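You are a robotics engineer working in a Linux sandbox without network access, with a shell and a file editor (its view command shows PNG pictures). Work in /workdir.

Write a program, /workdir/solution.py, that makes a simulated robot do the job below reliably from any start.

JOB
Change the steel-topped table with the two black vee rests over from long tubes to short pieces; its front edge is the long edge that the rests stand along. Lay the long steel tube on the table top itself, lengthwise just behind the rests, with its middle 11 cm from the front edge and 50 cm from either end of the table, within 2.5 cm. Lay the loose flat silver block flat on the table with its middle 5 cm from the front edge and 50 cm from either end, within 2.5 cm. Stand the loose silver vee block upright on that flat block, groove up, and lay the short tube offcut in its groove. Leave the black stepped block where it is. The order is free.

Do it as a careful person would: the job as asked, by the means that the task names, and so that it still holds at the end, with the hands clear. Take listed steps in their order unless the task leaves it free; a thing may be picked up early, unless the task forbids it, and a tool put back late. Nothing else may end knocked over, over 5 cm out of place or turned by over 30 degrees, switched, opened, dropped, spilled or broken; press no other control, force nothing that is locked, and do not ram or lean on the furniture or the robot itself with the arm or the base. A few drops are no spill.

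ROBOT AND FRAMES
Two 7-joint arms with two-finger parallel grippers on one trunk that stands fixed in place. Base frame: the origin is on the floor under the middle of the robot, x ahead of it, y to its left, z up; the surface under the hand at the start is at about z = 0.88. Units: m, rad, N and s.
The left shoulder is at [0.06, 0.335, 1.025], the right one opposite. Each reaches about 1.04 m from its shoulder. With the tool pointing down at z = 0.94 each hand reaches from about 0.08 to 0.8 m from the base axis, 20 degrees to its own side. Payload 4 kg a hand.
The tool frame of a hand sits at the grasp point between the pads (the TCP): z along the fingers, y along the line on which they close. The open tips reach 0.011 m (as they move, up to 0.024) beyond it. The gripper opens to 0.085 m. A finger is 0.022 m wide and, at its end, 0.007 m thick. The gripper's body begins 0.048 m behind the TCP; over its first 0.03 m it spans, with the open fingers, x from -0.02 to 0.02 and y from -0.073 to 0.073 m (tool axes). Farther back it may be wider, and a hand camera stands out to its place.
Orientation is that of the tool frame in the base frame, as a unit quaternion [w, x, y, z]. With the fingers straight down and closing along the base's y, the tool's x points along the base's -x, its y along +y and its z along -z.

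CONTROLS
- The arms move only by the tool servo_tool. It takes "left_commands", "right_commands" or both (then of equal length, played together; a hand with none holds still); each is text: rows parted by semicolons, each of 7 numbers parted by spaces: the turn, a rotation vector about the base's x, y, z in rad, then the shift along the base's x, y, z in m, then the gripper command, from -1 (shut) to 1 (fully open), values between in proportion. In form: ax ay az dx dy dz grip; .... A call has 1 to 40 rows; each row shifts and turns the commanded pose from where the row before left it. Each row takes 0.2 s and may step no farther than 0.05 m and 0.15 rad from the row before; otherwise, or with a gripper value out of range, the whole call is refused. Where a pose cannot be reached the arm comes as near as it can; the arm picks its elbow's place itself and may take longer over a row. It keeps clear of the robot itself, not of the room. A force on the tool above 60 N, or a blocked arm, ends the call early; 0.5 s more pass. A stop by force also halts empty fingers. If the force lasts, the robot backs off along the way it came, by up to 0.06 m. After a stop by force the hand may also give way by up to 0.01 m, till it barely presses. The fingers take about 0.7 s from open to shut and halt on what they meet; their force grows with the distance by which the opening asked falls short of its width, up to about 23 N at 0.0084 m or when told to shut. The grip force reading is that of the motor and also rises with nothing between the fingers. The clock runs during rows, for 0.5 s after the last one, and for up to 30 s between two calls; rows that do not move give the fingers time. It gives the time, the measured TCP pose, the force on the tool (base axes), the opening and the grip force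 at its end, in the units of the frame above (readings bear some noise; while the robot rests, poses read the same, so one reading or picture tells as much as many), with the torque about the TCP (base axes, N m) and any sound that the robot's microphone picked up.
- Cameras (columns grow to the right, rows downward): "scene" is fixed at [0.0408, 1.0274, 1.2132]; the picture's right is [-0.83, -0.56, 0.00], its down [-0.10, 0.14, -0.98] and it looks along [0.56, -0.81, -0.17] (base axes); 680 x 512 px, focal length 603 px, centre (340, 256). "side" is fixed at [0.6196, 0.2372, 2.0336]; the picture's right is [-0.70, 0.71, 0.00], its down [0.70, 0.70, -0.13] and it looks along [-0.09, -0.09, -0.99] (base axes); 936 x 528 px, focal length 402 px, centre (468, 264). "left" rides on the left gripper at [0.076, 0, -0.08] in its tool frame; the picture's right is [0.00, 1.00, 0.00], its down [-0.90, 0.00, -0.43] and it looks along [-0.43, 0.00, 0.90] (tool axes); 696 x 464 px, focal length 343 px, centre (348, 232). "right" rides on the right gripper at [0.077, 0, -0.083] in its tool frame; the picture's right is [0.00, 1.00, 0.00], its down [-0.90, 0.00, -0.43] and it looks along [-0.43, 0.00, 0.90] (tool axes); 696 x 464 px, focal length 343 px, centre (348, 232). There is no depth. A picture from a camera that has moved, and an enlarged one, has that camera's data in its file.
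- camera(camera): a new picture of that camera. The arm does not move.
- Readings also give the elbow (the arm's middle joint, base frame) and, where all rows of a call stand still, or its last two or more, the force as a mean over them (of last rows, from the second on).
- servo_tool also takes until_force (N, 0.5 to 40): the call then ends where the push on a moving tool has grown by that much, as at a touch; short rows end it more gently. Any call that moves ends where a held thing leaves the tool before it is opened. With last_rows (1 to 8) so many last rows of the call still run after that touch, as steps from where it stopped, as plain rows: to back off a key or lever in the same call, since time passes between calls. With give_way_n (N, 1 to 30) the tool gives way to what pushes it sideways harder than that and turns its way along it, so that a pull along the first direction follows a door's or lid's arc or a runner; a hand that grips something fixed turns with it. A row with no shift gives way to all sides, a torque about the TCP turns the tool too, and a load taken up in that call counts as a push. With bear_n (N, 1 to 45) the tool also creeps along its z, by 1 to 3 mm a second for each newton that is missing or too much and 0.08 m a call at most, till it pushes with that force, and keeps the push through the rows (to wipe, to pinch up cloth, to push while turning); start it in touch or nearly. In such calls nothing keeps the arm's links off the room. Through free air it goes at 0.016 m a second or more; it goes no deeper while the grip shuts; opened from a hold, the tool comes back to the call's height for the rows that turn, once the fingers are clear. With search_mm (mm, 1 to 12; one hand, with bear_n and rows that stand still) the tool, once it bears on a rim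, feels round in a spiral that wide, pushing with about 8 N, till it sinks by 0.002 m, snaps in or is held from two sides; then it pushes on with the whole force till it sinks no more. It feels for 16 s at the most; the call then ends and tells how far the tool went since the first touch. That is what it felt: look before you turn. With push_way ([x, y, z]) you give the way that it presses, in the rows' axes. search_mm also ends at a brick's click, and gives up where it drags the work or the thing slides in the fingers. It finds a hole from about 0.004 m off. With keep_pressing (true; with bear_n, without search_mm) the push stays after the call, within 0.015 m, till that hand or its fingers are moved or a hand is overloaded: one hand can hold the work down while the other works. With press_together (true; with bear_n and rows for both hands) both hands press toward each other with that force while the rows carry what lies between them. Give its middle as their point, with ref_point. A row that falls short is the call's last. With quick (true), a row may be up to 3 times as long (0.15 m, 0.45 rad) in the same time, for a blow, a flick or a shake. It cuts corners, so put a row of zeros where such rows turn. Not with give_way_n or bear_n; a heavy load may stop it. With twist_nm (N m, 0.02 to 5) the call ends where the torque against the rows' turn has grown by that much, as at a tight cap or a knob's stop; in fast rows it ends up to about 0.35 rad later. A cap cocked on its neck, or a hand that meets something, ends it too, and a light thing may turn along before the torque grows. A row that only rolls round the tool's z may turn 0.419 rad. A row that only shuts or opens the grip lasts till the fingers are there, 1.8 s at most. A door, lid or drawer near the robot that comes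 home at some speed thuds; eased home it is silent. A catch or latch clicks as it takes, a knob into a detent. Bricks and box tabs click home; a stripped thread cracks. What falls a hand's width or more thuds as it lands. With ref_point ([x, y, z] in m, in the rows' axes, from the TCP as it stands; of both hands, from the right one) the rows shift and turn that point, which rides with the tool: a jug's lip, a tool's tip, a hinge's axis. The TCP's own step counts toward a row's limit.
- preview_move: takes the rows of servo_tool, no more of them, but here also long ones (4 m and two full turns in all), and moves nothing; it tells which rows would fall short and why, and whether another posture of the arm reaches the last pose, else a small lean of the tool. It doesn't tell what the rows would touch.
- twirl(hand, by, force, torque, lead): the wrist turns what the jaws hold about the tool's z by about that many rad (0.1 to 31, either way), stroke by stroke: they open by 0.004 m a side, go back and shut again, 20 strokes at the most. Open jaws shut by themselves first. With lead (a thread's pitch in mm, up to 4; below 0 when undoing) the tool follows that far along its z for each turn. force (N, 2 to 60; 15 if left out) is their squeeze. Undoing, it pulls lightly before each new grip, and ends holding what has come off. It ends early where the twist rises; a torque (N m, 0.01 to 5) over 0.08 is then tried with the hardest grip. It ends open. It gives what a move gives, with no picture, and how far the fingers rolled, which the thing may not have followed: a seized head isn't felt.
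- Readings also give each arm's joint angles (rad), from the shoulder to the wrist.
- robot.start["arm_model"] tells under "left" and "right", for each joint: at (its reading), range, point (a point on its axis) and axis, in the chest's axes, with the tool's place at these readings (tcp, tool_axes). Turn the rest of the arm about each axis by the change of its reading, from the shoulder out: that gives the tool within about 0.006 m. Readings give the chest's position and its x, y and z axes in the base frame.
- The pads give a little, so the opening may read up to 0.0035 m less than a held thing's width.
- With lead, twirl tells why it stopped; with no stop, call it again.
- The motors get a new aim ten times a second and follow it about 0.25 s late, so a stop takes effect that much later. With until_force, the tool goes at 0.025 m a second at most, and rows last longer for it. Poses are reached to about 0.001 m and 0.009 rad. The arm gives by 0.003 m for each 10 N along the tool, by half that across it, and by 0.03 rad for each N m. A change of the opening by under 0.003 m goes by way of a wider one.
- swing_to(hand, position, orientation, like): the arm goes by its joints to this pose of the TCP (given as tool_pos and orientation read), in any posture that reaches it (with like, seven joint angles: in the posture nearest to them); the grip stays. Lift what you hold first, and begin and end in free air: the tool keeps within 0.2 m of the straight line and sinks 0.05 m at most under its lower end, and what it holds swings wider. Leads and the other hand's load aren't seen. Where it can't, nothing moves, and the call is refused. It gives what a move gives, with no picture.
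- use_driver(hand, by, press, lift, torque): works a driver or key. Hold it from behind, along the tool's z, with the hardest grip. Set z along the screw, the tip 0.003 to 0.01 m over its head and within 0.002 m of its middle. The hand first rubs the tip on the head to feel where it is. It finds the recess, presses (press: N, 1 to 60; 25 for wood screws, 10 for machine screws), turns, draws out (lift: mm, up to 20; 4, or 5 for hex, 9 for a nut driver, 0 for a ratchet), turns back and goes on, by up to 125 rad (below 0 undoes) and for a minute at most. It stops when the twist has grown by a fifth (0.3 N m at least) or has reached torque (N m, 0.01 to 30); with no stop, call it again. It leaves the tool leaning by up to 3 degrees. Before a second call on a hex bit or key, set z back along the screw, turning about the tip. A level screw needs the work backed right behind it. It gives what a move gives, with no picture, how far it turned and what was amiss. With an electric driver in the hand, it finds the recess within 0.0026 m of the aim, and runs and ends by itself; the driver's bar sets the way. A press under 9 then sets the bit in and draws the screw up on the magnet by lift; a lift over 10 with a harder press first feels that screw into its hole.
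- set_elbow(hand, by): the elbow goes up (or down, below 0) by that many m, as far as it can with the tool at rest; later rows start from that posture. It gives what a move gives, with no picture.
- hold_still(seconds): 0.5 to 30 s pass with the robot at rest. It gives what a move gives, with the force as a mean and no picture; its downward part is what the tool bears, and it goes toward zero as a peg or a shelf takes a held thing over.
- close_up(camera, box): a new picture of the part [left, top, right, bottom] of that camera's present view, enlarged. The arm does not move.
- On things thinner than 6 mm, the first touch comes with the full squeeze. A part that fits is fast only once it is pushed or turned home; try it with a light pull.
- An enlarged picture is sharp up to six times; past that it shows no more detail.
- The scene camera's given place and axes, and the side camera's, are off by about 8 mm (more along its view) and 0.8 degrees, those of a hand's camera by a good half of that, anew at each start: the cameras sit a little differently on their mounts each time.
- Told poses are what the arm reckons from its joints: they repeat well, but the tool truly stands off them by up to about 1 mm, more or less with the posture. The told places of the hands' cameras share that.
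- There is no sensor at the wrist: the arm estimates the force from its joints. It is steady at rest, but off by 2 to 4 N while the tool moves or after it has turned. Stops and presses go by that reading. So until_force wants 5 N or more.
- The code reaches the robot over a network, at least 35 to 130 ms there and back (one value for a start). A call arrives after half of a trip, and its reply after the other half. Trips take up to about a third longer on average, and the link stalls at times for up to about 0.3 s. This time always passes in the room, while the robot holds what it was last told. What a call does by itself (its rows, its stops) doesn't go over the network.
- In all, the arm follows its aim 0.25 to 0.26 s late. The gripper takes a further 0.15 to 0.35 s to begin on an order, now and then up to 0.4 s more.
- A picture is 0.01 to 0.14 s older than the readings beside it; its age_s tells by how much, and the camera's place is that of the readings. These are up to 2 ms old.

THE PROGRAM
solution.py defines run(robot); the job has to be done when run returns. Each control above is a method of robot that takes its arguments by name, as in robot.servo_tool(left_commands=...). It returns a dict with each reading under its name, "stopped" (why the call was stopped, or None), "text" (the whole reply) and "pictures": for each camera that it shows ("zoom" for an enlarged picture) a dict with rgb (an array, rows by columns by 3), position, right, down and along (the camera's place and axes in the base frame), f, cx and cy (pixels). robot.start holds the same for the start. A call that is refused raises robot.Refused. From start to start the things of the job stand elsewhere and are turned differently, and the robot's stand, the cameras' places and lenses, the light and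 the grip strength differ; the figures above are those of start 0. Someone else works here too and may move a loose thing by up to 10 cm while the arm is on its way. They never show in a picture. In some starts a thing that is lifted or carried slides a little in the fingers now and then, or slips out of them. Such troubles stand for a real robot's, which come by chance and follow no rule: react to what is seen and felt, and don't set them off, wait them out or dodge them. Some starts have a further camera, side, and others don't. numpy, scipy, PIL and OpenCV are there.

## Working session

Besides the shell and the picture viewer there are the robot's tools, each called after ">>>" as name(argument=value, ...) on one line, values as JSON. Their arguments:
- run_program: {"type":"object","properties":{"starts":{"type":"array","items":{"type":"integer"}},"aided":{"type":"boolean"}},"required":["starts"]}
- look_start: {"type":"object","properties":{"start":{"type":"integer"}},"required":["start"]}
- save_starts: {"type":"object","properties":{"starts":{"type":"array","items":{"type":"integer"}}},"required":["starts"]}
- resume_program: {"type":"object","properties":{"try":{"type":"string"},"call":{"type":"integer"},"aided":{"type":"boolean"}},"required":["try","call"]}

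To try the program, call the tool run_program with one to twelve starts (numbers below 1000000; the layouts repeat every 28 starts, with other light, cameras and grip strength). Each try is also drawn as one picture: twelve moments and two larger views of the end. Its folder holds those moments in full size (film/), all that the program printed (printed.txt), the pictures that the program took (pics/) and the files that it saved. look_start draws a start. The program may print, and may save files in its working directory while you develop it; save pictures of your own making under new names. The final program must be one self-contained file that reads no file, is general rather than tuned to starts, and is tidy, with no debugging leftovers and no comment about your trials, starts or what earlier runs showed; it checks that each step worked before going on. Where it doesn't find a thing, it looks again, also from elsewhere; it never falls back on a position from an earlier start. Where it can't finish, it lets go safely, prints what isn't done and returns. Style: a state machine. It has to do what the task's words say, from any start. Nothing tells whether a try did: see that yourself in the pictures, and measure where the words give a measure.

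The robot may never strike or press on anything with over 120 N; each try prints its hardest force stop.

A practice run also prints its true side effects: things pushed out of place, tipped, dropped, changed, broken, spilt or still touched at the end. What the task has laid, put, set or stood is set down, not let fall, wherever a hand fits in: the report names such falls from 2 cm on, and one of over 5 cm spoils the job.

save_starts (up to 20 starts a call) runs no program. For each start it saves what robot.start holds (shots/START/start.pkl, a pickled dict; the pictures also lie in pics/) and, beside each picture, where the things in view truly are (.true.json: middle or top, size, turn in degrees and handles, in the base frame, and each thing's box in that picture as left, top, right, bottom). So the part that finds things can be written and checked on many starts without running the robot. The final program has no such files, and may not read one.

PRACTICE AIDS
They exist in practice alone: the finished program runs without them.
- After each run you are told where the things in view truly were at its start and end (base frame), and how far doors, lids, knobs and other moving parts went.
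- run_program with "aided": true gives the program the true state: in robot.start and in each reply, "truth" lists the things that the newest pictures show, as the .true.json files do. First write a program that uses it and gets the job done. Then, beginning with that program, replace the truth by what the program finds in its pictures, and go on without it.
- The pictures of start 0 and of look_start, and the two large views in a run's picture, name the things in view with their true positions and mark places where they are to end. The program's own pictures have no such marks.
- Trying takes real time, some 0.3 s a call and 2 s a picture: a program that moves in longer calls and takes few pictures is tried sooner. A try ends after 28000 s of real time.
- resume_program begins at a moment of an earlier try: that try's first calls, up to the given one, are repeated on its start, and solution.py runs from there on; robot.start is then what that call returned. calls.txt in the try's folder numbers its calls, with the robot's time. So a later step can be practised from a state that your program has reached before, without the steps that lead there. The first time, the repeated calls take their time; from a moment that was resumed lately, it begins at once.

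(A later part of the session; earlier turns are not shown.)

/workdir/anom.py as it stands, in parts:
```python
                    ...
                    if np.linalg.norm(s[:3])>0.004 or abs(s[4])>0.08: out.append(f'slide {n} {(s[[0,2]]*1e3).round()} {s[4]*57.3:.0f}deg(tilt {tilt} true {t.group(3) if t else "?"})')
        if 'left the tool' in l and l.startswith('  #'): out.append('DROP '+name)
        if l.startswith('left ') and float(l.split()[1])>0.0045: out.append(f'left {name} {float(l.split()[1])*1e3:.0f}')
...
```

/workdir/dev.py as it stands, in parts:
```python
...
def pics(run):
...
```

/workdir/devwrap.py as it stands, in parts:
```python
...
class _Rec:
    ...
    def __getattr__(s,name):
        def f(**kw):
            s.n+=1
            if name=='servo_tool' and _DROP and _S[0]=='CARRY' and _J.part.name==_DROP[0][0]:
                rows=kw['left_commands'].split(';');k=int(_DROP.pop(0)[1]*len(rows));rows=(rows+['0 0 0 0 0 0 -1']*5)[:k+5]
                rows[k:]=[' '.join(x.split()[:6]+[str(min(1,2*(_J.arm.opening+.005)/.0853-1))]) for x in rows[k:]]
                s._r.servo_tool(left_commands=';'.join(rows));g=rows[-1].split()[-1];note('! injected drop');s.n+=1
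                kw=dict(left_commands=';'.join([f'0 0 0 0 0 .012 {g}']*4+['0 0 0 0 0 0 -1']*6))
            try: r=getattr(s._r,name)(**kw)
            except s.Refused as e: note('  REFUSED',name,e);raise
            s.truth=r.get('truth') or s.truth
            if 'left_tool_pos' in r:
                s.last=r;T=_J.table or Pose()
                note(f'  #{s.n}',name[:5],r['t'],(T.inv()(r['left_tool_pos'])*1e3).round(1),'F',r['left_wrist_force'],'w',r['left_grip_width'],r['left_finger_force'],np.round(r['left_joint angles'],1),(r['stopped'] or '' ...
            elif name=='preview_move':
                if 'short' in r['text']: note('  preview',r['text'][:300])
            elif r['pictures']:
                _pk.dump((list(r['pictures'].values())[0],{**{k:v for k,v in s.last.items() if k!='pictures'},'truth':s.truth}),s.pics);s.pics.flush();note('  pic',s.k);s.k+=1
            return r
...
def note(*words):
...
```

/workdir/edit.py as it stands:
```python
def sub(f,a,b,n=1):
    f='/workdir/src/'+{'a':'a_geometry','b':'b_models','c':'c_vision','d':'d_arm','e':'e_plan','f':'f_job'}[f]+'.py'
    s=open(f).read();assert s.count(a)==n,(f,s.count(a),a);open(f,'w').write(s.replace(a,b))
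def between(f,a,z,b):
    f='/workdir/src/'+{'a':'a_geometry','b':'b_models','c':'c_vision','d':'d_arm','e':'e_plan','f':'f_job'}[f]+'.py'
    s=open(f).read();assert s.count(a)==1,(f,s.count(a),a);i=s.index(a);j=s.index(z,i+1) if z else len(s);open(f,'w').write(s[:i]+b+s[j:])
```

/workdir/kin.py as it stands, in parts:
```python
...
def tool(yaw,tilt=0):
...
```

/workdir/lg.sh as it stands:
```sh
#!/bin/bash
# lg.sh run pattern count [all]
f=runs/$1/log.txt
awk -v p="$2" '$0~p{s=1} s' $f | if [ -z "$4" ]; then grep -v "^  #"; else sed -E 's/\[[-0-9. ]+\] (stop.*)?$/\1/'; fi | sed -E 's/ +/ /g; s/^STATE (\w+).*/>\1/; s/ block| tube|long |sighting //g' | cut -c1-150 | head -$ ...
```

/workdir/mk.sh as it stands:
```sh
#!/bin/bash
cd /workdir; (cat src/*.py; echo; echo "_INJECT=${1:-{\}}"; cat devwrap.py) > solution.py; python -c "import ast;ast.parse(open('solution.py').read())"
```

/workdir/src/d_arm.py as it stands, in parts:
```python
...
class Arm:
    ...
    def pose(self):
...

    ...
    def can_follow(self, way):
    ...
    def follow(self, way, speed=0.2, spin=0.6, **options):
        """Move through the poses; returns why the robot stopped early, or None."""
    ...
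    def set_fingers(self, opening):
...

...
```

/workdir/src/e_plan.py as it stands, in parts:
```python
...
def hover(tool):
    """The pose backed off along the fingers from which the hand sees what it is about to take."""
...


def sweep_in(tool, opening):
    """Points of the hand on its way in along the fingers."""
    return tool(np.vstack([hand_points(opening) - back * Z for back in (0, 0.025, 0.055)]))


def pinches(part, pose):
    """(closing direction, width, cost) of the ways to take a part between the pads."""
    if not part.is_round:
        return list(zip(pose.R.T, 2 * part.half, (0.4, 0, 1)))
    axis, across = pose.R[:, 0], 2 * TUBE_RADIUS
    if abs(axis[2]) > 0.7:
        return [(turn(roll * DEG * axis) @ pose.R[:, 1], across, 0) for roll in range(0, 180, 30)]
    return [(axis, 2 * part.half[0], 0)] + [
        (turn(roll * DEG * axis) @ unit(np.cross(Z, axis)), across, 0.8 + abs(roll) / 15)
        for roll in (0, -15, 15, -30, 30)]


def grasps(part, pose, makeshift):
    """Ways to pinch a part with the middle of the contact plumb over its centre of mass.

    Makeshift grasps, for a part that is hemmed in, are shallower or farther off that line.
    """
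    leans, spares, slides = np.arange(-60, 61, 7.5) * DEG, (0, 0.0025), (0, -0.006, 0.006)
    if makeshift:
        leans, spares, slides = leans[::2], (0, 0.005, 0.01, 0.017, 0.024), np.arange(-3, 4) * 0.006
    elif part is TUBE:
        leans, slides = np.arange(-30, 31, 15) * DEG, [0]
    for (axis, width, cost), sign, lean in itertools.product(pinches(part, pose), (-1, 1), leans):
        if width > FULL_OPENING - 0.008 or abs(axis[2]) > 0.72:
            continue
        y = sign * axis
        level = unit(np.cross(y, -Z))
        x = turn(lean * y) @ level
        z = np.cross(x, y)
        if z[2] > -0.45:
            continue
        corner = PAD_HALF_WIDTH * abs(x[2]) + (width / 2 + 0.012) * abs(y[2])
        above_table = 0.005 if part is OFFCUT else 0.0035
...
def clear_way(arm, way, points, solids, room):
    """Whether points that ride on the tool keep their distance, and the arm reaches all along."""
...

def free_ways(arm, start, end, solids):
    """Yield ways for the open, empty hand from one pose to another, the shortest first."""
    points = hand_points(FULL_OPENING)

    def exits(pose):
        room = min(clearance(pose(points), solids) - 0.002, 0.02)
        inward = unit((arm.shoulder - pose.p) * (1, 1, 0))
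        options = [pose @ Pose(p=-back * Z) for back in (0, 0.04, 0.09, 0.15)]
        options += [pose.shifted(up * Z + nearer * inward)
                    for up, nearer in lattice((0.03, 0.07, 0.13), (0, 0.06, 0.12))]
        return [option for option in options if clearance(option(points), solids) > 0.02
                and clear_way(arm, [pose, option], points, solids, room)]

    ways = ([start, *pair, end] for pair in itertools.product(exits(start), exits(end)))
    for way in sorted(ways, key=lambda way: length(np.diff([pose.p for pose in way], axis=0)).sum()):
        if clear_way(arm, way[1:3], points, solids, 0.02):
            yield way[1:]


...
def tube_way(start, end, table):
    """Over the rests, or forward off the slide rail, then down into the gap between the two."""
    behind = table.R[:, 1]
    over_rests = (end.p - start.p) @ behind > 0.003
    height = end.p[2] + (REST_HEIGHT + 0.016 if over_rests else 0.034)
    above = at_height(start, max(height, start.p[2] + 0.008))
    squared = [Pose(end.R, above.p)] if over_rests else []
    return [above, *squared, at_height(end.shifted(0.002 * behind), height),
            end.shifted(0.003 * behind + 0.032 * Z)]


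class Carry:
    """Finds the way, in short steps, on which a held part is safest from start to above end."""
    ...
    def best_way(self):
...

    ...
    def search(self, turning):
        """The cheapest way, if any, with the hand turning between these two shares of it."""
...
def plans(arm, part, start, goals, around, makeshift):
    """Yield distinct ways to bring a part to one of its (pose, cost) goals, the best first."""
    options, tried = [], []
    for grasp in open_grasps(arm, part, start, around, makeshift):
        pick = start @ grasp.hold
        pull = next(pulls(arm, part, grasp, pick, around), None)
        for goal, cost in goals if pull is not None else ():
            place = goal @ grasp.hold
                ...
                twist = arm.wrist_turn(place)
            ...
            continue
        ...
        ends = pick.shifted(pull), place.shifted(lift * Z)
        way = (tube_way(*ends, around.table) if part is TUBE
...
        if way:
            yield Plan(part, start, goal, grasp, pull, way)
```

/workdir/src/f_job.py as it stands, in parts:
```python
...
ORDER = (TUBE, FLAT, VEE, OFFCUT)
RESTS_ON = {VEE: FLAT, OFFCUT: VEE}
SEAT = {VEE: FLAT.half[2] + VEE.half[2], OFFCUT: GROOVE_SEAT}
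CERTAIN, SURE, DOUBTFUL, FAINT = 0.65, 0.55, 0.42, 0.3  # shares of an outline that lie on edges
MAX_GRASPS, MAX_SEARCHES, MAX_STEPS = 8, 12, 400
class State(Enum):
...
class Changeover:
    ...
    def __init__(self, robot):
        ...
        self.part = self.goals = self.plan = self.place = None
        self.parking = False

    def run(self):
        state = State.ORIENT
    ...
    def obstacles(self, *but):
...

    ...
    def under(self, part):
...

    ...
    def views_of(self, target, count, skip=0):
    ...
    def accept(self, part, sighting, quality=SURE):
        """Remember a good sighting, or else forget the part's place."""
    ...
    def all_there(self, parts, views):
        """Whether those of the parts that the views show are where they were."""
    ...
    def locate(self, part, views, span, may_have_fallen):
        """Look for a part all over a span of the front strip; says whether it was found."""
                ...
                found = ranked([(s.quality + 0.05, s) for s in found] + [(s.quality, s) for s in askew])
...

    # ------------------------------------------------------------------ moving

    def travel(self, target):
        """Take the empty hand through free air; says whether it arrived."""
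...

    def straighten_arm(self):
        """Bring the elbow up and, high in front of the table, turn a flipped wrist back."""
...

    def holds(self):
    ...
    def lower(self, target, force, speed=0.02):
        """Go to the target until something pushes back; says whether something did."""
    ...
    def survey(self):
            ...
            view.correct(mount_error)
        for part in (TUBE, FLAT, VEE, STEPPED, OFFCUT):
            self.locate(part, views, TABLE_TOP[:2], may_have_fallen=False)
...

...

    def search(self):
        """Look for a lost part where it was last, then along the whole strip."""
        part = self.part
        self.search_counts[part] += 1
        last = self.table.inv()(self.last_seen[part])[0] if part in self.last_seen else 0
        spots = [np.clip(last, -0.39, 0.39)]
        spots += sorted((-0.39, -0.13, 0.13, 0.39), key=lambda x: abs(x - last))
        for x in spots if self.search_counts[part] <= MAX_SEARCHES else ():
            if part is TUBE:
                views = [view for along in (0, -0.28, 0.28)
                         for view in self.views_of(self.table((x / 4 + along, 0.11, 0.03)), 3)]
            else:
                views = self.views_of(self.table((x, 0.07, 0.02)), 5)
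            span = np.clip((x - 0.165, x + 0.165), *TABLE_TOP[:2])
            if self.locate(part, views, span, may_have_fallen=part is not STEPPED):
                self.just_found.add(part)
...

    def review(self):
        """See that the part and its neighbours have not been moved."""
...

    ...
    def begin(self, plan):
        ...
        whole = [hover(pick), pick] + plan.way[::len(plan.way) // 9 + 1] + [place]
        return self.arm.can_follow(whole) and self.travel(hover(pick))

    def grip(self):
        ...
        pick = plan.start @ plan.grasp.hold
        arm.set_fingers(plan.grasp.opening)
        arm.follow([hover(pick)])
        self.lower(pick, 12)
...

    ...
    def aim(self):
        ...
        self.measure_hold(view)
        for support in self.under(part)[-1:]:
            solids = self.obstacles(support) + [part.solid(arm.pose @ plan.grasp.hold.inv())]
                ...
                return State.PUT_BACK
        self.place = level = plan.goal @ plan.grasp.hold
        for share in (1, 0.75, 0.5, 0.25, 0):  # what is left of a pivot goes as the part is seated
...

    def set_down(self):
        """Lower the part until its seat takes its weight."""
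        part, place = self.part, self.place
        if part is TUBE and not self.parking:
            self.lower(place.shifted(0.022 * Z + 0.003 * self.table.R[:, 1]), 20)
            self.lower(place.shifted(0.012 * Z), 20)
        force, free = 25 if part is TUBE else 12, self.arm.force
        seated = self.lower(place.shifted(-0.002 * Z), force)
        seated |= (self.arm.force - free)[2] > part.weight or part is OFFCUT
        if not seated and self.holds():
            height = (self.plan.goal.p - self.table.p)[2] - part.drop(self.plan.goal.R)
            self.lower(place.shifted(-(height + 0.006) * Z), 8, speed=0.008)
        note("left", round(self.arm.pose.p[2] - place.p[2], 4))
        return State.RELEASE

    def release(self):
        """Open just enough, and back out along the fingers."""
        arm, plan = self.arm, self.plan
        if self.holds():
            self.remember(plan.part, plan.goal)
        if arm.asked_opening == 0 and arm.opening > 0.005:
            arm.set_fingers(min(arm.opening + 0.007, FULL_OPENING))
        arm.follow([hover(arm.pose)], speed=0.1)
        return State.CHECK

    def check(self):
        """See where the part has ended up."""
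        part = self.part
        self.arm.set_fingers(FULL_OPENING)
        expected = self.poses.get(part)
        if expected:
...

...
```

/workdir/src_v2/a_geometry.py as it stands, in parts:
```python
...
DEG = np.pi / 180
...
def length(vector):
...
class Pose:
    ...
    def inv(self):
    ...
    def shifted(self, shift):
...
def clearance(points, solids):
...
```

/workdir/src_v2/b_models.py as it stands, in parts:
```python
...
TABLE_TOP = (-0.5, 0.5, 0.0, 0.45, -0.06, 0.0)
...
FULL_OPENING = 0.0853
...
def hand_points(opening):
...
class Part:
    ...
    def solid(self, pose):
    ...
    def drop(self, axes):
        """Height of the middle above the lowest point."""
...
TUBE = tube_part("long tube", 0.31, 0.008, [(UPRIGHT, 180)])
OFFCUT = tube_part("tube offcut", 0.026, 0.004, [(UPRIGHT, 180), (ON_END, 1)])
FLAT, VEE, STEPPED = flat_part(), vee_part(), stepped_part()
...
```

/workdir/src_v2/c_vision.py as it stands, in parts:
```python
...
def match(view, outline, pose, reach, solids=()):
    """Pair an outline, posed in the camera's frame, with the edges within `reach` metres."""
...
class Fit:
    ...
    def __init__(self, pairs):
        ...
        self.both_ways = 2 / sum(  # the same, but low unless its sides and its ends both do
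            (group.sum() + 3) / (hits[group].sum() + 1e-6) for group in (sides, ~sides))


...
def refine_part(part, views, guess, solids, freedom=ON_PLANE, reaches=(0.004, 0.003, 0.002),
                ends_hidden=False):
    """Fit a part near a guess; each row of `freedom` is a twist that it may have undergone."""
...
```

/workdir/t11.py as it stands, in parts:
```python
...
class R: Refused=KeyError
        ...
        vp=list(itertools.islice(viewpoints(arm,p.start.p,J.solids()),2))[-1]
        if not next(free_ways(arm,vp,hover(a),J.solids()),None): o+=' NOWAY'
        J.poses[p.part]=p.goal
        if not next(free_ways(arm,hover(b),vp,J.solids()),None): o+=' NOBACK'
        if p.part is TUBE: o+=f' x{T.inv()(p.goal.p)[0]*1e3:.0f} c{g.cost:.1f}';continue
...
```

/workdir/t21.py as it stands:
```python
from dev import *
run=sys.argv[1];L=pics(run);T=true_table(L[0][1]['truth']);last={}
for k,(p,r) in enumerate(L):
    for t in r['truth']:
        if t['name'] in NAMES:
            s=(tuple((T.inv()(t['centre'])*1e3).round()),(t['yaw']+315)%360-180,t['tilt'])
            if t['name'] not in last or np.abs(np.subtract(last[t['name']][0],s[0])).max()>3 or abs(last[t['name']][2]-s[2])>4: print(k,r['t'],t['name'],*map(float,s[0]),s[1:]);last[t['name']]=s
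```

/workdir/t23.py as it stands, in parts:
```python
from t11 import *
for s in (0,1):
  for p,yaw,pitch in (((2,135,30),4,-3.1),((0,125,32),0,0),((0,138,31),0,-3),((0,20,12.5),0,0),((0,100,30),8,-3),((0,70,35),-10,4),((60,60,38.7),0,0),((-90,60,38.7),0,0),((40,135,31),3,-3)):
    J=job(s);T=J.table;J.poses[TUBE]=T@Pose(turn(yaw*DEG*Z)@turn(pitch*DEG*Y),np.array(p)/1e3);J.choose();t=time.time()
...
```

```bash
cd /workdir && export OMP_NUM_THREADS=1 && python - <<'E'
from edit import *
sub('c','''            (group.sum() + 3) / (hits[group].sum() + 1e-6) for group in (sides, ~sides))''','''            (group.sum() + 3) / (hits[group].sum() + 2 * self.overall + 1e-6)
            for group in (sides, ~sides))''')
between('e','def sweep_in(','def pinches(','''def sweep_in(tool, opening):
    """Points of the hand on its way in along the fingers."""
    points = tool(hand_points(opening))
    return np.vstack([points + back for back in np.linspace(0, hover(tool).p - tool.p, 4)])


''')
sub('e','''    if makeshift:
        leans, spares, slides = leans[::2], (0, 0.005, 0.01, 0.017, 0.024), np.arange(-3, 4) * 0.006
    elif part is TUBE:
        leans, slides = np.arange(-30, 31, 15) * DEG, [0]
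''','''    if part is TUBE:
        leans, slides = leans[4:-4:2], np.arange(-3, 4) * 0.02 if makeshift else [0]
    elif makeshift:
        leans, spares, slides = leans[::2], (0, 0.005, 0.01, 0.017, 0.024), np.arange(-3, 4) * 0.006
''')
sub('e','''def free_ways(arm, start, end, solids):
    """Yield ways for the open, empty hand from one pose to another, the shortest first."""
    points = hand_points(FULL_OPENING)
''','''def free_ways(arm, start, end, opening, solids):
    """Yield ways for the empty hand from one pose to another, the shortest first."""
    points = hand_points(opening)
    if clearance(end(points), solids) < 0:
        return
''')
sub('e','''    """Over the rests, or forward off the slide rail, then down into the gap between the two."""
    behind = table.R[:, 1]
''','''    """Over the rests, or forward off the slide rail, then down into the gap between the two."""
    behind = table.R[:, 1]
    if length((end.p - start.p) @ table.R[:, 1:]) < 0.007:  # in the gap already: draw it along
        return [pose.shifted(0.003 * Z) for pose in (start, end)]
''')
between('f','    def travel(','    def straighten_arm(','''    def travel(self, target, opening=FULL_OPENING):
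        """Take the empty hand through free air; says whether it arrived."""
        arm, solids = self.arm, self.solids()
        cramped = clearance(arm.pose(hand_points(opening)), solids) < 0.008
        meanwhile = min(opening, arm.asked_opening) if cramped else opening
        for way in itertools.islice(free_ways(arm, arm.pose, target, meanwhile, solids), 3):
            if arm.can_follow(way):
                arm.set_fingers(min(meanwhile, arm.asked_opening))
                arm.asked_opening = meanwhile
                if arm.follow(way) or length(arm.pose.p - target.p) > 0.005:
                    note("! not arrived")
                    return False
                arm.set_fingers(opening)
                return True
        note("no way to", target)
        return False

''')
sub('f','self.travel(hover(pick))','self.travel(hover(pick), plan.grasp.opening)')
sub('f','''        arm.set_fingers(plan.grasp.opening)
        arm.follow([hover(pick)])''','''        arm.follow([hover(pick)])''')
sub('f','''        self.arm.set_fingers(FULL_OPENING)
        expected = self.poses.get(part)''','''        expected = self.poses.get(part)''')
sub('f','= 0.65, 0.55, 0.42, 0.3','= 0.65, 0.56, 0.48, 0.3')
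sub('f','''        return bool(found) and self.accept(part, found[0], CERTAIN if part is TUBE else SURE)''','''        if not found:
            return False
        unmoved = length(found[0].pose.p - self.last_seen.get(part, 0)) < 0.004
        return self.accept(part, found[0], CERTAIN if part is TUBE else DOUBTFUL if unmoved else SURE)''')
between('f','    def search(self):','    def review(self):','''    def search(self):
        """Look for a lost part where it was last, then along the whole strip."""
        part = self.part
        self.search_counts[part] += 1
        last = self.table.inv()(self.last_seen[part])[0] if part in self.last_seen else 0
        spots = [np.clip(last, -0.39, 0.39)]
        spots += sorted((-0.39, -0.13, 0.13, 0.39), key=lambda x: abs(x - last))
        finds = self.finds_tube if part is TUBE else self.finds_small_part
        if self.search_counts[part] <= MAX_SEARCHES and any(map(finds, spots)):
            self.given_up &= {STEPPED}
        else:
            self.given_up.add(part)
        return State.CHOOSE

''')
sub('f','''    # ------------------------------------------------------------------ moving
''','''    def finds_tube(self, x):
        views = [view for along in (0, -0.28, 0.28)
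                 for view in self.views_of(self.table((x / 4 + along, 0.11, 0.03)), 3)]
        if self.locate(TUBE, views, None, may_have_fallen=True):
            self.just_found.add(TUBE)
        return TUBE in self.poses

    def finds_small_part(self, x):
        """Look closely at a stretch of the front strip; says whether a lost part lies there."""
        views = self.views_of(self.table((x, 0.07, 0.02)), 5)
        lost = [part for part in SMALL_PARTS if part not in self.poses]
        self.all_there([part for part in SMALL_PARTS if part not in lost], views)
        span = np.clip((x - 0.165, x + 0.165), *TABLE_TOP[:2])
        found = [part for part in lost if self.locate(part, views, span, part is not STEPPED)]
        self.just_found.update(found)
        return bool(found)

    # ------------------------------------------------------------------ moving
''')
sub('f','''RESTS_ON = {''','''SMALL_PARTS = (FLAT, VEE, STEPPED, OFFCUT)
RESTS_ON = {''')
sub('f','for part in (TUBE, FLAT, VEE, STEPPED, OFFCUT):','for part in (TUBE, *SMALL_PARTS):')
between('f','''        for support in self.under(part)[-1:]:''','''        self.place = level =''','''        self.support_seen = False
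        for support in self.under(part)[-1:]:
            solids = self.obstacles(support) + [part.solid(arm.pose @ plan.grasp.hold.inv())]
            below = refine_part(support, [view], self.poses[support], solids, ends_hidden=True)
            note("below", support, below.pose, round(below.quality, 2), round(below.seen, 2))
            if below.seen > 0.45 and below.quality < DOUBTFUL and self.grasp_counts[part] < 4:
                return self.distrust_supports()
            self.support_seen = below.seen > 0.45 and below.quality > CERTAIN
''')
between('f','    def set_down(self):','    def release(self):','''    def set_down(self):
        """Lower the part until its seat takes its weight."""
        arm, part, place = self.arm, self.part, self.place
        if part is TUBE and not self.parking and arm.pose.p[2] > place.p[2] + 0.022:
            self.lower(place.shifted(0.022 * Z + 0.003 * self.table.R[:, 1]), 20)
            self.lower(place.shifted(0.012 * Z), 20)
        force, free = 25 if part is TUBE else 12, arm.force
        seated = self.lower(place.shifted(-0.002 * Z), force)
        # The offcut is too light to be felt, so sight stands in for touch.
        seated |= self.support_seen if part is OFFCUT else (arm.force - free)[2] > part.weight
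        if not seated and self.holds():
            height = (self.plan.goal.p - self.table.p)[2] - part.drop(self.plan.goal.R)
            deepest = place.shifted(-(0.008 + height * self.parking) * Z)
            if not self.lower(deepest, 6, speed=0.006) and self.holds() and self.under(part):
                return self.distrust_supports()
            if part is OFFCUT:
                arm.follow([arm.pose.shifted(0.002 * Z)])
        note("left", round(arm.pose.p[2] - place.p[2], 4))
        return State.RELEASE

    def distrust_supports(self):
        note("! no support")
        for support in self.under(self.part):
            del self.poses[support]
        return State.PUT_BACK

''')
sub('f','''        self.parking = False

    def run''','''        self.parking = self.support_seen = False

    def run''')
s=open('/workdir/devwrap.py').read().replace("*5)[:k+5]","*5)[:k+2]").replace("""[f'0 0 0 0 0 .012 {g}']*4+""","""[f'0 0 0 0 0 .012 {g}']*4+""")
open('/workdir/devwrap.py','w').write(s)
s=open('/workdir/anom.py').read().replace("""        if 'left the tool' in l""","""        m=re.match(r'  #(\\d+).* F \\[(.*?)\\] w',l)
        if m:
            F=np.linalg.norm(eval(m[2]))
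            if F>(30 if state=='SET_DOWN' else 16): out.append(f'F{F:.0f}@{state[:5]}:{name[:6]}#{m[1]}')
        if 'left the tool' in l""")
open('/workdir/anom.py','w').write(s)
s=open('/workdir/t11.py').read().replace("hover(a),J.solids()","hover(a),g.opening,J.solids()").replace("vp,J.solids()","vp,g.loose,J.solids()")
open('/workdir/t11.py','w').write(s)
s=open('/workdir/t23.py').read().replace("((2,135,30),4,-3.1),","((55,97.5,11.5),0,0),((90,97.5,11.5),0,0),((-50,97.5,11.5),0,0),((2,135,30),4,-3.1),").replace("in (0,1)","in (0,)")
open('/workdir/t23.py','w').write(s)
E
python anom.py 012 013 014 | grep -o "^[^ ]*\|F[0-9]*@[^;]*" | tr '\n' ' '; echo; python t23.py; python t11.py 4 1 5 11 19 21 22 
```

```text
012_start12 012_start13 012_start14 012_start15 012_start16 012_start17 012_start18 012_start19 012_start20 012_start21 012_start22 012_start23 013_start24 013_start25 013_start26 013_start27 013_start28 013_start29 013_start30 013_start31 014_start31 014_start32 F40@APPRO:vee bl#108 F31@APPRO:vee bl#111 014_start33 014_start34 014_start35 014_start36 014_start37 014_start38 
0 (55, 97.5, 11.5) 0 long tube [ 0.  0. -1.] [ 0.  0. -1.] [-60.  97.  30.] 6.6 hand 0.005 load -0.011 0
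0 (90, 97.5, 11.5) 0 long tube [-0.    0.26 -0.97] [-0.  0. -1.] [ 0. 97. 33.] 3.5 hand -0.0075 load -0.0113 0
0 (-50, 97.5, 11.5) 0 long tube [ 0.  0. -1.] [ 0.  0. -1.] [ 0. 98. 27.] 2.0 hand 0.0025 load -0.0113 0
0 (2, 135, 30) 4 long tube [-0.05  0.5  -0.87] [-0.06  0.26 -0.96] [ 1. 92. 31.] 3.6 hand 0.0062 load -0.0068 0
0 (0, 125, 32) 0 long tube [-0.    0.26 -0.97] [-0.  0. -1.] [ 0. 98. 33.] 4.0 hand 0.0023 load 0.0037 0
0 (0, 138, 31) 0 long tube [-0.02  0.5  -0.87] [-0.06  0.26 -0.96] [ 1. 93. 31.] 3.5 hand 0.0061 load -0.0051 0
0 (0, 20, 12.5) 0 long tube [ 0.  0. -1.] [ 0.  0. -1.] [ 0. 98. 27.] 1.3 hand 0.0035 load 0.0027 0
0 (0, 100, 30) 8 long tube [-0.08  0.49 -0.87] [-0.06  0.26 -0.96] [ 1. 93. 31.] 3.4 hand 0.0079 load -0.0048 0
0 (0, 70, 35) -10 long tube [-0.  0. -1.] [ 0.07 -0.   -1.  ] [-1. 98. 27.] 1.3 hand 0.0039 load 0.0013 0
0 (60, 60, 38.7) 0 long tube [-0.    0.26 -0.97] [-0.  0. -1.] [ 0. 97. 33.] 2.3 hand 0.0011 load 0.0007 0
0 (-90, 60, 38.7) 0 long tube [ 0.  0. -1.] [ 0.  0. -1.] [ 0. 98. 27.] 1.3 hand 0.0035 load 0.0027 0
0 (40, 135, 31) 3 long tube [-0.04  0.5  -0.87] [-0.06  0.26 -0.96] [-39.  93.  31.] 6.6 hand 0.0089 load -0.0037 0
4 x0 c1.3 | w75/85 l30 p30 c1.7 b0.3 up62 n18 r25 v48 1s | w50/58 l0 p0 c2.5 b0.9 up62 n18 r8 v50 4s | w52/74 l0 p0 c0.5 b0.8 up86 n18 r7 v48 3s lift 3
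1 x0 c1.3 | w75/85 l30 p40 c1.7 b0.4 up62 n17 r26 v48 2s | w55/69 l15 p0 c1.6 b0.6 up62 n22 r5 v48 7s | w25/47 l30 p0 c1.8 b0.1 up87 n22 r22 v48 2s lift 11
5 x0 c1.3 | w75/85 l30 p30 c1.7 b0.3 up62 n17 r24 v48 2s | w50/58 l30 p0 c3.6 b0.4 up62 n23 r8 v24 4s | w52/66 l0 p0 c0.7 b0.9 up86 n19 r7 v48 3s lift 3
11 x0 c1.3 | w75/85 l30 p30 c1.7 b0.3 up62 n17 r22 v48 1s | w50/64 l-15 p0 c1.0 b0.9 up86 n27 r7 v36 5s | w52/74 l23 p0 c0.8 b0.5 up87 n18 r13 v48 4s lift 0
19 x0 c1.3 | w75/85 l30 p20 c1.7 b0.4 up62 n17 r23 v48 2s | w55/63 l15 p0 c2.3 b0.6 up62 n18 r7 v50 6s | w52/74 l0 p0 c0.5 b0.8 up86 n18 r7 v48 3s lift 3
21 x0 c1.3 | w75/85 l30 p40 c1.7 b0.3 up62 n17 r26 v48 3s | w50/58 l-15 p0 c1.5 b0.8 up86 n26 r6 v36 6s | w52/74 l-7 p0 c0.5 b0.8 up86 n23 r7 v36 2s lift 1
22 x0 c1.3 | w75/85 l30 p30 c1.7 b0.3 up62 n17 r26 v48 4s | w50/72 l30 p0 c0.8 b0.4 up62 n21 r18 v36 5s | w25/47 l30 p0 c5.0 b0.2 up87 n20 r20 v48 2s lift 11
```

```bash
cd /workdir && export OMP_NUM_THREADS=1 && python - <<'E'
from edit import *
sub('e','''        way = (tube_way(*ends, around.table) if part is TUBE
               else Carry(arm, part, grasp, *ends, around).best_way())
        if way:
''','''        way = (tube_way(*ends, around.table) if part is TUBE
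               else Carry(arm, part, grasp, *ends, around).best_way())
        if way and clear_way(arm, way, hand_points(grasp.width), around.solids, 0):
''')
sub('e','np.arange(-3, 4) * 0.02 if','np.arange(-4, 5) * 0.02 if')
E
python t23.py | head -3; ./mk.sh "{32:[('APPROACH','vee','_mv(FLAT,-.08,0,0)')],33:[('APPROACH','offcut','_mv(VEE,.09,0,0)')],35:[('APPROACH','long','_mv(TUBE,-.06,0,0)')],37:[('flat block',0.45),('vee block',0.5)],39:[('long tube',0.5),('flat block',0.3),('vee block',0.35),('tube offcut',0.3)],40:[('flat block',0.55),('vee block',0.6),('tube offcut',0.8)],41:[('long tube',0.6),('flat block',0.2),('vee block',0.8),('tube offcut',0.1)]}"
```

```text
0 (55, 97.5, 11.5) 0 long tube [ 0.  0. -1.] [ 0.  0. -1.] [-60.  97.  30.] 6.6 hand 0.005 load -0.011 0
0 (90, 97.5, 11.5) 0 NONE long tube
0 (-50, 97.5, 11.5) 0 long tube [ 0.  0. -1.] [ 0.  0. -1.] [ 0. 98. 27.] 2.0 hand 0.0025 load -0.0113 0
```

>>> run_program(starts=[31,32,33,35,37,39,40,41], aided=true)

```text
start 31: the program ran to its end; ended at 223 s after 131 calls; force stops 0; side effects: none; picture: runs/015_start31/film.png
truly, at the start (base frame, m): long tube middle [0.608, 0.17, 0.919], turned -135.0 degrees; transfer table top [0.615, 0.163, 0.88], turned -135.0 degrees; setup block middle [0.87, 0.432, 0.892], turned -45.0 degrees; vee block middle [0.347, -0.12, 0.902], turned -135.0 degrees; tube offcut middle [0.286, -0.165, 0.892], turned -135.0 degrees
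truly, at the end (base frame, m): long tube middle [0.635, 0.144, 0.892], turned -135.0 degrees; transfer table top [0.615, 0.163, 0.88], turned -135.0 degrees; setup block middle [0.602, 0.176, 0.892], turned -135.0 degrees; vee block middle [0.603, 0.177, 0.927], turned -45.0 degrees; tube offcut middle [0.602, 0.177, 0.949], turned -45.0 degrees
The table is changed over.

start 32: the program ran to its end; ended at 366 s after 231 calls; force stops 0; side effects: none; picture: runs/015_start32/film.png
truly, at the start (base frame, m): long tube middle [0.608, 0.17, 0.919], turned -135.0 degrees; transfer table top [0.615, 0.163, 0.88], turned -135.0 degrees; setup block middle [0.88, 0.444, 0.892], turned 98.0 degrees; vee block middle [0.386, -0.12, 0.902], turned -25.0 degrees; tube offcut middle [0.334, -0.051, 0.892], turned -135.0 degrees
truly, at the end (base frame, m): long tube middle [0.634, 0.143, 0.892], turned -135.0 degrees; transfer table top [0.615, 0.163, 0.88], turned -135.0 degrees; setup block middle [0.601, 0.177, 0.892], turned 45.0 degrees; vee block middle [0.386, -0.12, 0.902], turned -25.0 degrees; tube offcut middle [0.334, -0.051, 0.892], turned -135.0 degrees
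Stopped in APPROACH: the vee block does not get to its place
Not in place: vee block, tube offcut

start 33: the program ran to its end; ended at 326 s after 187 calls; force stops 0; side effects: none; picture: runs/015_start33/film.png
truly, at the start (base frame, m): long tube middle [0.608, 0.17, 0.919], turned -135.0 degrees; transfer table top [0.615, 0.163, 0.88], turned -135.0 degrees; setup block middle [0.851, 0.453, 0.892], turned 63.0 degrees; vee block middle [0.291, -0.16, 0.902], turned -162.0 degrees; tube offcut middle [0.366, -0.1, 0.892], turned -149.0 degrees
truly, at the end (base frame, m): long tube middle [0.635, 0.144, 0.893], turned -135.0 degrees; transfer table top [0.615, 0.163, 0.88], turned -135.0 degrees; setup block middle [0.602, 0.176, 0.892], turned 45.0 degrees; vee block middle [0.603, 0.176, 0.927], turned 136.0 degrees; tube offcut middle [0.602, 0.176, 0.949], turned -44.0 degrees
The table is changed over.

start 35: the program ran to its end; ended at 289 s after 177 calls; force stops 0; side effects: none; picture: runs/015_start35/film.png
truly, at the start (base frame, m): long tube middle [0.608, 0.24, 0.919], turned -135.0 degrees; transfer table top [0.615, 0.233, 0.88], turned -135.0 degrees; setup block middle [0.87, 0.502, 0.892], turned -45.0 degrees; vee block middle [0.331, -0.027, 0.902], turned -165.0 degrees; tube offcut middle [0.361, 0.064, 0.892], turned -137.0 degrees
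truly, at the end (base frame, m): long tube middle [0.592, 0.172, 0.892], turned -135.0 degrees; transfer table top [0.615, 0.233, 0.88], turned -135.0 degrees; setup block middle [0.603, 0.248, 0.892], turned -134.0 degrees; vee block middle [0.604, 0.249, 0.927], turned -44.0 degrees; tube offcut middle [0.604, 0.248, 0.949], turned -44.0 degrees
The table is changed over.

start 37: the program ran to its end; ended at 252 s after 144 calls; force stops 0; side effects: setup block tipped; setup block on the floor; setup block was dropped, not set down; setup block was let fall 90 cm into its place; picture: runs/015_start37/film.png
truly, at the start (base frame, m): long tube middle [0.608, 0.241, 0.919], turned -135.0 degrees; setup block middle [0.87, 0.502, 0.892], turned -45.0 degrees; vee block middle [0.274, -0.041, 0.902], turned -54.0 degrees; tube offcut middle [0.375, -0.012, 0.892], turned 140.0 degrees
truly, at the end (base frame, m): long tube middle [0.635, 0.214, 0.892], turned -135.0 degrees; transfer table top [0.615, 0.233, 0.88], turned -135.0 degrees; setup block middle [0.508, 0.391, 0.012], turned 16.0 degrees; vee block middle [0.274, -0.041, 0.902], turned -54.0 degrees; tube offcut middle [0.375, -0.012, 0.892], turned 140.0 degrees
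Stopped in CHOOSE: the flat block cannot be found
Not in place: flat block, vee block, tube offcut

start 39: the program ran to its end; ended at 442 s after 275 calls; force stops 0; side effects: setup block tipped; long tube was dropped, not set down; picture: runs/015_start39/film.png
truly, at the start (base frame, m): long tube middle [0.608, 0.17, 0.919], turned -135.0 degrees; transfer table top [0.615, 0.163, 0.88], turned -135.0 degrees; setup block middle [0.88, 0.419, 0.892], turned 93.0 degrees; vee block middle [0.268, -0.151, 0.902], turned -146.0 degrees; tube offcut middle [0.409, -0.127, 0.892], turned 43.0 degrees
truly, at the end (base frame, m): long tube middle [0.636, 0.144, 0.892], turned -135.0 degrees; transfer table top [0.615, 0.163, 0.88], turned -135.0 degrees; setup block middle [0.813, 0.402, 0.917], turned -135.0 degrees; vee block middle [0.268, -0.151, 0.902], turned -146.0 degrees; tube offcut middle [0.409, -0.127, 0.892], turned 43.0 degrees; step block middle [0.926, 0.502, 0.905], turned -45.0 degrees
Stopped in APPROACH: the flat block does not get to its place
Not in place: flat block, vee block, tube offcut

start 40: the program ran to its end; ended at 390 s after 216 calls; force stops 0; side effects: none; picture: runs/015_start40/film.png
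truly, at the start (base frame, m): long tube middle [0.608, 0.17, 0.919], turned -135.0 degrees; transfer table top [0.615, 0.163, 0.88], turned -135.0 degrees; setup block middle [0.882, 0.436, 0.892], turned 131.0 degrees; vee block middle [0.303, -0.151, 0.902], turned 36.0 degrees; tube offcut middle [0.334, -0.051, 0.892], turned -135.0 degrees
truly, at the end (base frame, m): long tube middle [0.634, 0.143, 0.892], turned -135.0 degrees; transfer table top [0.615, 0.163, 0.88], turned -135.0 degrees; setup block middle [0.601, 0.176, 0.892], turned 45.0 degrees; vee block middle [0.601, 0.178, 0.927], turned 135.0 degrees; tube offcut middle [0.601, 0.178, 0.949], turned -45.0 degrees
The table is changed over.

start 41: the program ran to its end; ended at 564 s after 353 calls; force stops 0; side effects: offcut on the floor; long tube was let fall 5 cm into its place; picture: runs/015_start41/film.png
truly, at the start (base frame, m): long tube middle [0.608, 0.241, 0.919], turned -135.0 degrees; transfer table top [0.615, 0.233, 0.88], turned -135.0 degrees; setup block middle [0.888, 0.498, 0.892], turned 12.0 degrees; vee block middle [0.286, -0.048, 0.902], turned 55.0 degrees; tube offcut middle [0.349, 0.011, 0.892], turned 127.0 degrees
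truly, at the end (base frame, m): long tube middle [0.635, 0.214, 0.892], turned -135.0 degrees; transfer table top [0.615, 0.233, 0.88], turned -135.0 degrees; setup block middle [0.602, 0.247, 0.892], turned 45.0 degrees; vee block middle [0.603, 0.246, 0.927], turned 135.0 degrees; tube offcut middle [0.248, 0.029, 0.013], turned -82.0 degrees
Stopped in CHOOSE: the tube offcut cannot be found
Not in place: tube offcut
```

```bash
cd /workdir && python anom.py 015 | cut -c1-900
```

```text
015_start31 [1, 1, 1, 1] slide flat [-4.  6.] 2deg(tilt 2 true 2)
015_start32 [1, 1, 8] ! fake _mv(FLAT,-.08,0,0) ; blocked ; REVI:flat q0.28; REVI:flat err[-78.   1.   0.] q0.28; SEARCH:flat; blocked ++++++; ! stopped Traceback (most recent call last): 
015_start33 [1, 1, 1, 2] SURV:flat err[-1. -3.  0.] q0.82; SURV:stepped err[ 0. -3. -0.] q0.75; left long tube 6; REVI:flat err[-1. -3.  0.] q0.72; REVI:stepped err[ 0. -3. -0.] q0.68; APPR:flat err[-1. -3.  0.] q0.88; ! fake _mv(VEE,.09,0,0) ; ! no support ; SEARCH:flat; SEAR:flat q0.44; SEAR:flat err[12.  1. 12.] q0.44; SEARCH:flat
015_start35 [1, 1, 1, 1] SURV:offcut q0.54; SEARCH:offcut; SEAR:offcut q0.46; SEAR:offcut err[-246.  118.   30.] q0.46; SEAR:offcut q0.41; SEAR:offcut err[-547.   45.    0.] q0.41; ! fake _mv(TUBE,-.06,0,0) ; APPR:tube err[-61.   0.  -4.] q0.88; CHEC:tube err[-60.   1.  -1.] q0.72; LIFT:offcut err[-0.  4.  4.] q0.98; slide offcut [ 4. -6.] 0deg(tilt 8 true 1); slide offcut [-4.  4.] 0deg(tilt 0 true 10); INSP:tube err[-60.   1.  -1.] q0.76
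015_start37 [1, 1] ! injected drop ; SEARCH:flat; SEAR:flat q0.41; SEAR:flat err[-164.  175.  929.] q0.41; SEAR:flat q0.34; SEAR:flat err[ 28. 261. 880.] q0.34; SEAR:flat q0.46; SEAR:flat err[-240.  264.  876.] q0.46; SEAR:flat q0.39; SEAR:flat err[248. 121. 931.] q0.39; SEAR:flat q0.4; SEAR:flat err[308. 205. 915.] q0.4; ! stopped Traceback (most recent call last): 
015_start39 [1, 8] ! injected drop ; SEARCH:tube; ! injected drop ; SEARCH:flat; LIFT:flat err[ 7.  1. -6.] q0.98; slide flat [-8.  3.] -5deg(tilt 84 true 90); AIM:flat err[ 8.  0. -7.] q0.98; AIM:flat err[10.  0. -6.] q0.98; slide flat [-10.   2.] -10deg(tilt 80 true 90); LIFT:flat err[ 9.  1. -7.] q0.95; slide flat [-11.   4.] -9deg(tilt 81 true 90); AIM:flat err[11. -0. -9.] q0.97; LIFT:flat err[ 10.   0. -10.] q0.98; slide flat [-12.   5.] -9deg(tilt 81 true 90); AIM:flat err[11. -0. -9.] q0.97; LIFT:flat err[ 9.  0. -7.] q0.97; slide flat [-11.   3.] -8deg(tilt 81 true 90); AIM:flat err[ 9.  0. -5.] q0.98; LIFT:flat err[ 8.  0. -5.] q0.95; slide flat [-10.   2.] -8deg(tilt 81 true 90); AIM:flat err[ 8.  0. -6.] q0.98; LIFT:flat err[10. -0. -7.] q0.97; slide flat [-12.   4.] -11deg(tilt 79 true 90); AIM:flat err[13. -0. -9.] q0.98; ! stopped Traceback (most recent call last): 
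015_start40 [1, 2, 2, 2] ! injected drop ; SEARCH:flat; ! injected drop ; SEARCH:vee; ! injected drop ; SEARCH:offcut
015_start41 [1, 2, 3] ! injected drop ; SEARCH:tube; ! injected drop ; SEARCH:flat; ! injected drop ; SEARCH:vee; SEAR:offcut q0.2; SEAR:offcut err[-60.  84. 880.] q0.2; MOVED offcut [345.  39.  12.]->[ 404.  -45. -867.]; SEARCH:offcut; SEAR:offcut q0.43; SEAR:offcut err[-175.  111.  880.] q0.43; SEAR:offcut q0.46; SEAR:offcut err[-175.  107.  880.] q0.46; SEAR:offcut q0.44; SEAR:offcut err[-356.  102.  886.] q0.44; SEAR:offcut q0.4; SEAR:offcut err[-591.  115.  914.] q0.4; SEAR:offcut q0.39; SEAR:offcut err[-811.  185.  893.] q0.39; DROP vee block; SEARCH:vee; SEAR:offcut q0.45; SEAR:offcut err[-159.  105.  871.] q0.45; SEARCH:offcut; SEAR:offcut q0.44; SEAR:offcut err[-158.  115.  901.] q0.44; SEAR:offcut q0.49; SEAR:offcut err[-175.  106.  880.] q0.49; SEAR:offcut q0.4; SEAR:offcut err[-160.  100.  880.] q0.4; SEAR:offcut q0.4; SEAR:offcut err[-482.  194.  940.] q0.4; SEAR:offcut q0.4
```

```bash
cd /workdir && ./lg.sh 015_start32 "APPROACH vee" 16 all; ./lg.sh 015_start39 "SEARCH flat" 24;  ./lg.sh 015_start41 "CARRY vee" 14 ; python t21.py 015_start41 | tail -9; ./lg.sh 015_start33 "SET_DOWN long" 8 all; grep "^table" runs/015_start33/log.txt; cat > t25.py <<'E'
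from dev import *
ims=[]
for a in sys.argv[1:]:
    run,ks=a.split(':');L=pics(run);ims+=[np.ascontiguousarray(L[int(k)][0]['rgb'][...,::-1]) for k in ks.split(',')];del L
while len(ims)%2: ims.append(ims[0]*0)
cv2.imwrite('/tmp/v.png',np.vstack([np.hstack(ims[i:i+2]) for i in range(0,len(ims),2)]))
E
python t25.py 015_start32:19,20 015_start35:1,2
```

```text
>APPROACH  #83 set_e 143.0 [273.7 123.2 223.1] F [0.9, -1.3, -0.3] w 0.0851 0.0 
plan vee [-80.4 50.5 47.5] yaw 89.3 tilt 0 pick [362.1 108.2 30.2] yaw 110.2 tilt 0 0.05 0.058 pull 0.0 
 #86 servo 150.6 [273.7 123.3 223. ] F [1.5, -0.9, -0.6] w 0.0583 0.0 
 #87 servo 153.8 [360.5 108.9 100.6] F [2.0, -1.5, 1.3] w 0.0583 0.0  pic 20
vee [362.3 108.2 22.5] yaw 110.3 tilt 0 0.89 1.0 TRUE [362. 108.5 22.3] 110.0 0
>GRIP  #89 servo 155.3 [360.6 109. 100.6] F [5.8, 0.1, 2.6] w 0.0581 0.1 
 #90 servo 156.7 [360.5 108.8 97.5] F [-0.1, 2.0, -0.2] w 0.0583 0.0 stopped in row 4 (left hand): the force on the tool changed by as much as was ask
blocked on the way in
>RELEASE  #91 servo 158.7 [359.9 109.3 167.4] F [-1.8, -0.2, -1.4] w 0.0583 0.0 
>CHECK pic 21
vee [362. 108.2 22.5] yaw 110.4 tilt 0 0.85 1.0 TRUE [362. 108.5 22.3] 110.0 0

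>SEARCH pic 22 pic 23 pic 24 pic 25 pic 26
stepped [-458.9 49.8 25. ] yaw 0.6 tilt 0 0.75 2.1 TRUE [-459.4 50.8 24.9] 90.0 0
flat [-283.8 49.5 37.5] yaw 6.7 tilt 90 0.75 5.0 TRUE [-284. 50.5 36.9] -174.0 90
>CHOOSE >APPROACH plan flat [-290. 42. 37.5] yaw 0.0 tilt 90 pick [-283.1 49.6 53.4] yaw -173.3 tilt 23 0.05 0.072 pull 0.0 park pic 27
flat [-283.4 49.9 37.5] yaw 6.1 tilt 90 0.75 1.0 TRUE [-284. 50.5 36.9] -174.0 90
>GRIP >LIFT lifted -0.0016 pic 28
in hand flat [-275.9 49.7 53.4] yaw 9.0 tilt 84 0.98 [-0.0078 0. 0.0029 0. -0.0899 -0. ] TRUE [-283.3 48.4 59.9] 8.0 90
>CARRY >AIM pic 29
in hand flat [-283.5 42.2 63.1] yaw -0.6 tilt 84 0.98 [ 0.0002 -0. 0.0003 0. -0.0066 -0. ] TRUE [-291.1 42.1 69.9] -97.0 90
share 1 lift 0.0
>SET_DOWN 
>CARRY ! injected drop
>RELEASE >CHECK >CHOOSE >SEARCH pic 35 pic 36 pic 37 pic 38 pic 39
flat [-0.5 50.9 12.5] yaw 0.1 tilt 0 0.74 2.5 TRUE [-0.4 51.1 11.7] -180.0 0
tube offcut [344.2 38.6 12.5] yaw 83.0 tilt 0 0.2 5.0 TRUE [ 404. -45.2 -867.3] 53.0 125
vee [322.1 60.6 22.5] yaw 22.1 tilt 0 0.76 5.0 TRUE [322. 60.9 21.7] -158.0 0

30 201.7 setup block -0.0 51.0 12.0 (-180.0, 0)
34 227.9 vee block 432.0 36.0 46.0 (-170.0, 0)
35 240.8 vee block 322.0 61.0 22.0 (-158.0, 0)
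35 240.8 tube offcut 404.0 -45.0 -867.0 (53.0, 125)
66 386.9 vee block 322.0 61.0 56.0 (-158.0, 0)
67 395.1 vee block 290.0 55.0 34.0 (-146.0, 21)
98 546.0 vee block 291.0 54.0 59.0 (-146.0, 20)
99 549.9 vee block -2.0 53.0 93.0 (-90.0, 0)
100 559.4 vee block -0.0 53.0 47.0 (-90.0, 0)
>SET_DOWN  #36 servo 69.5 [ -1.3 100.9 48.8] F [-0.1, -1.0, -8.7] w 0.0247 38.4 
 #37 servo 71.3 [ 0.9 98.1 39.4] F [1.2, -2.4, -8.0] w 0.0247 39.3 
 #38 servo 73.2 [ 0.3 98.3 32.9] F [-4.0, -0.5, 6.8] w 0.0247 38.4 
left 0.0061
>RELEASE  #39 servo 75.6 [ 0.3 98.3 32.9] F [-1.1, 0.5, 0.2] w 0.0312 0.0 
 #40 servo 77.6 [-0.1 96.6 94.6] F [-0.5, 2.2, 0.5] w 0.0317 0.0 

table 0.7
table [0.5656 0.2137 0.8795] 0.77 pads 0.94 [ 0.0004 -0.0012  0.0064]
```

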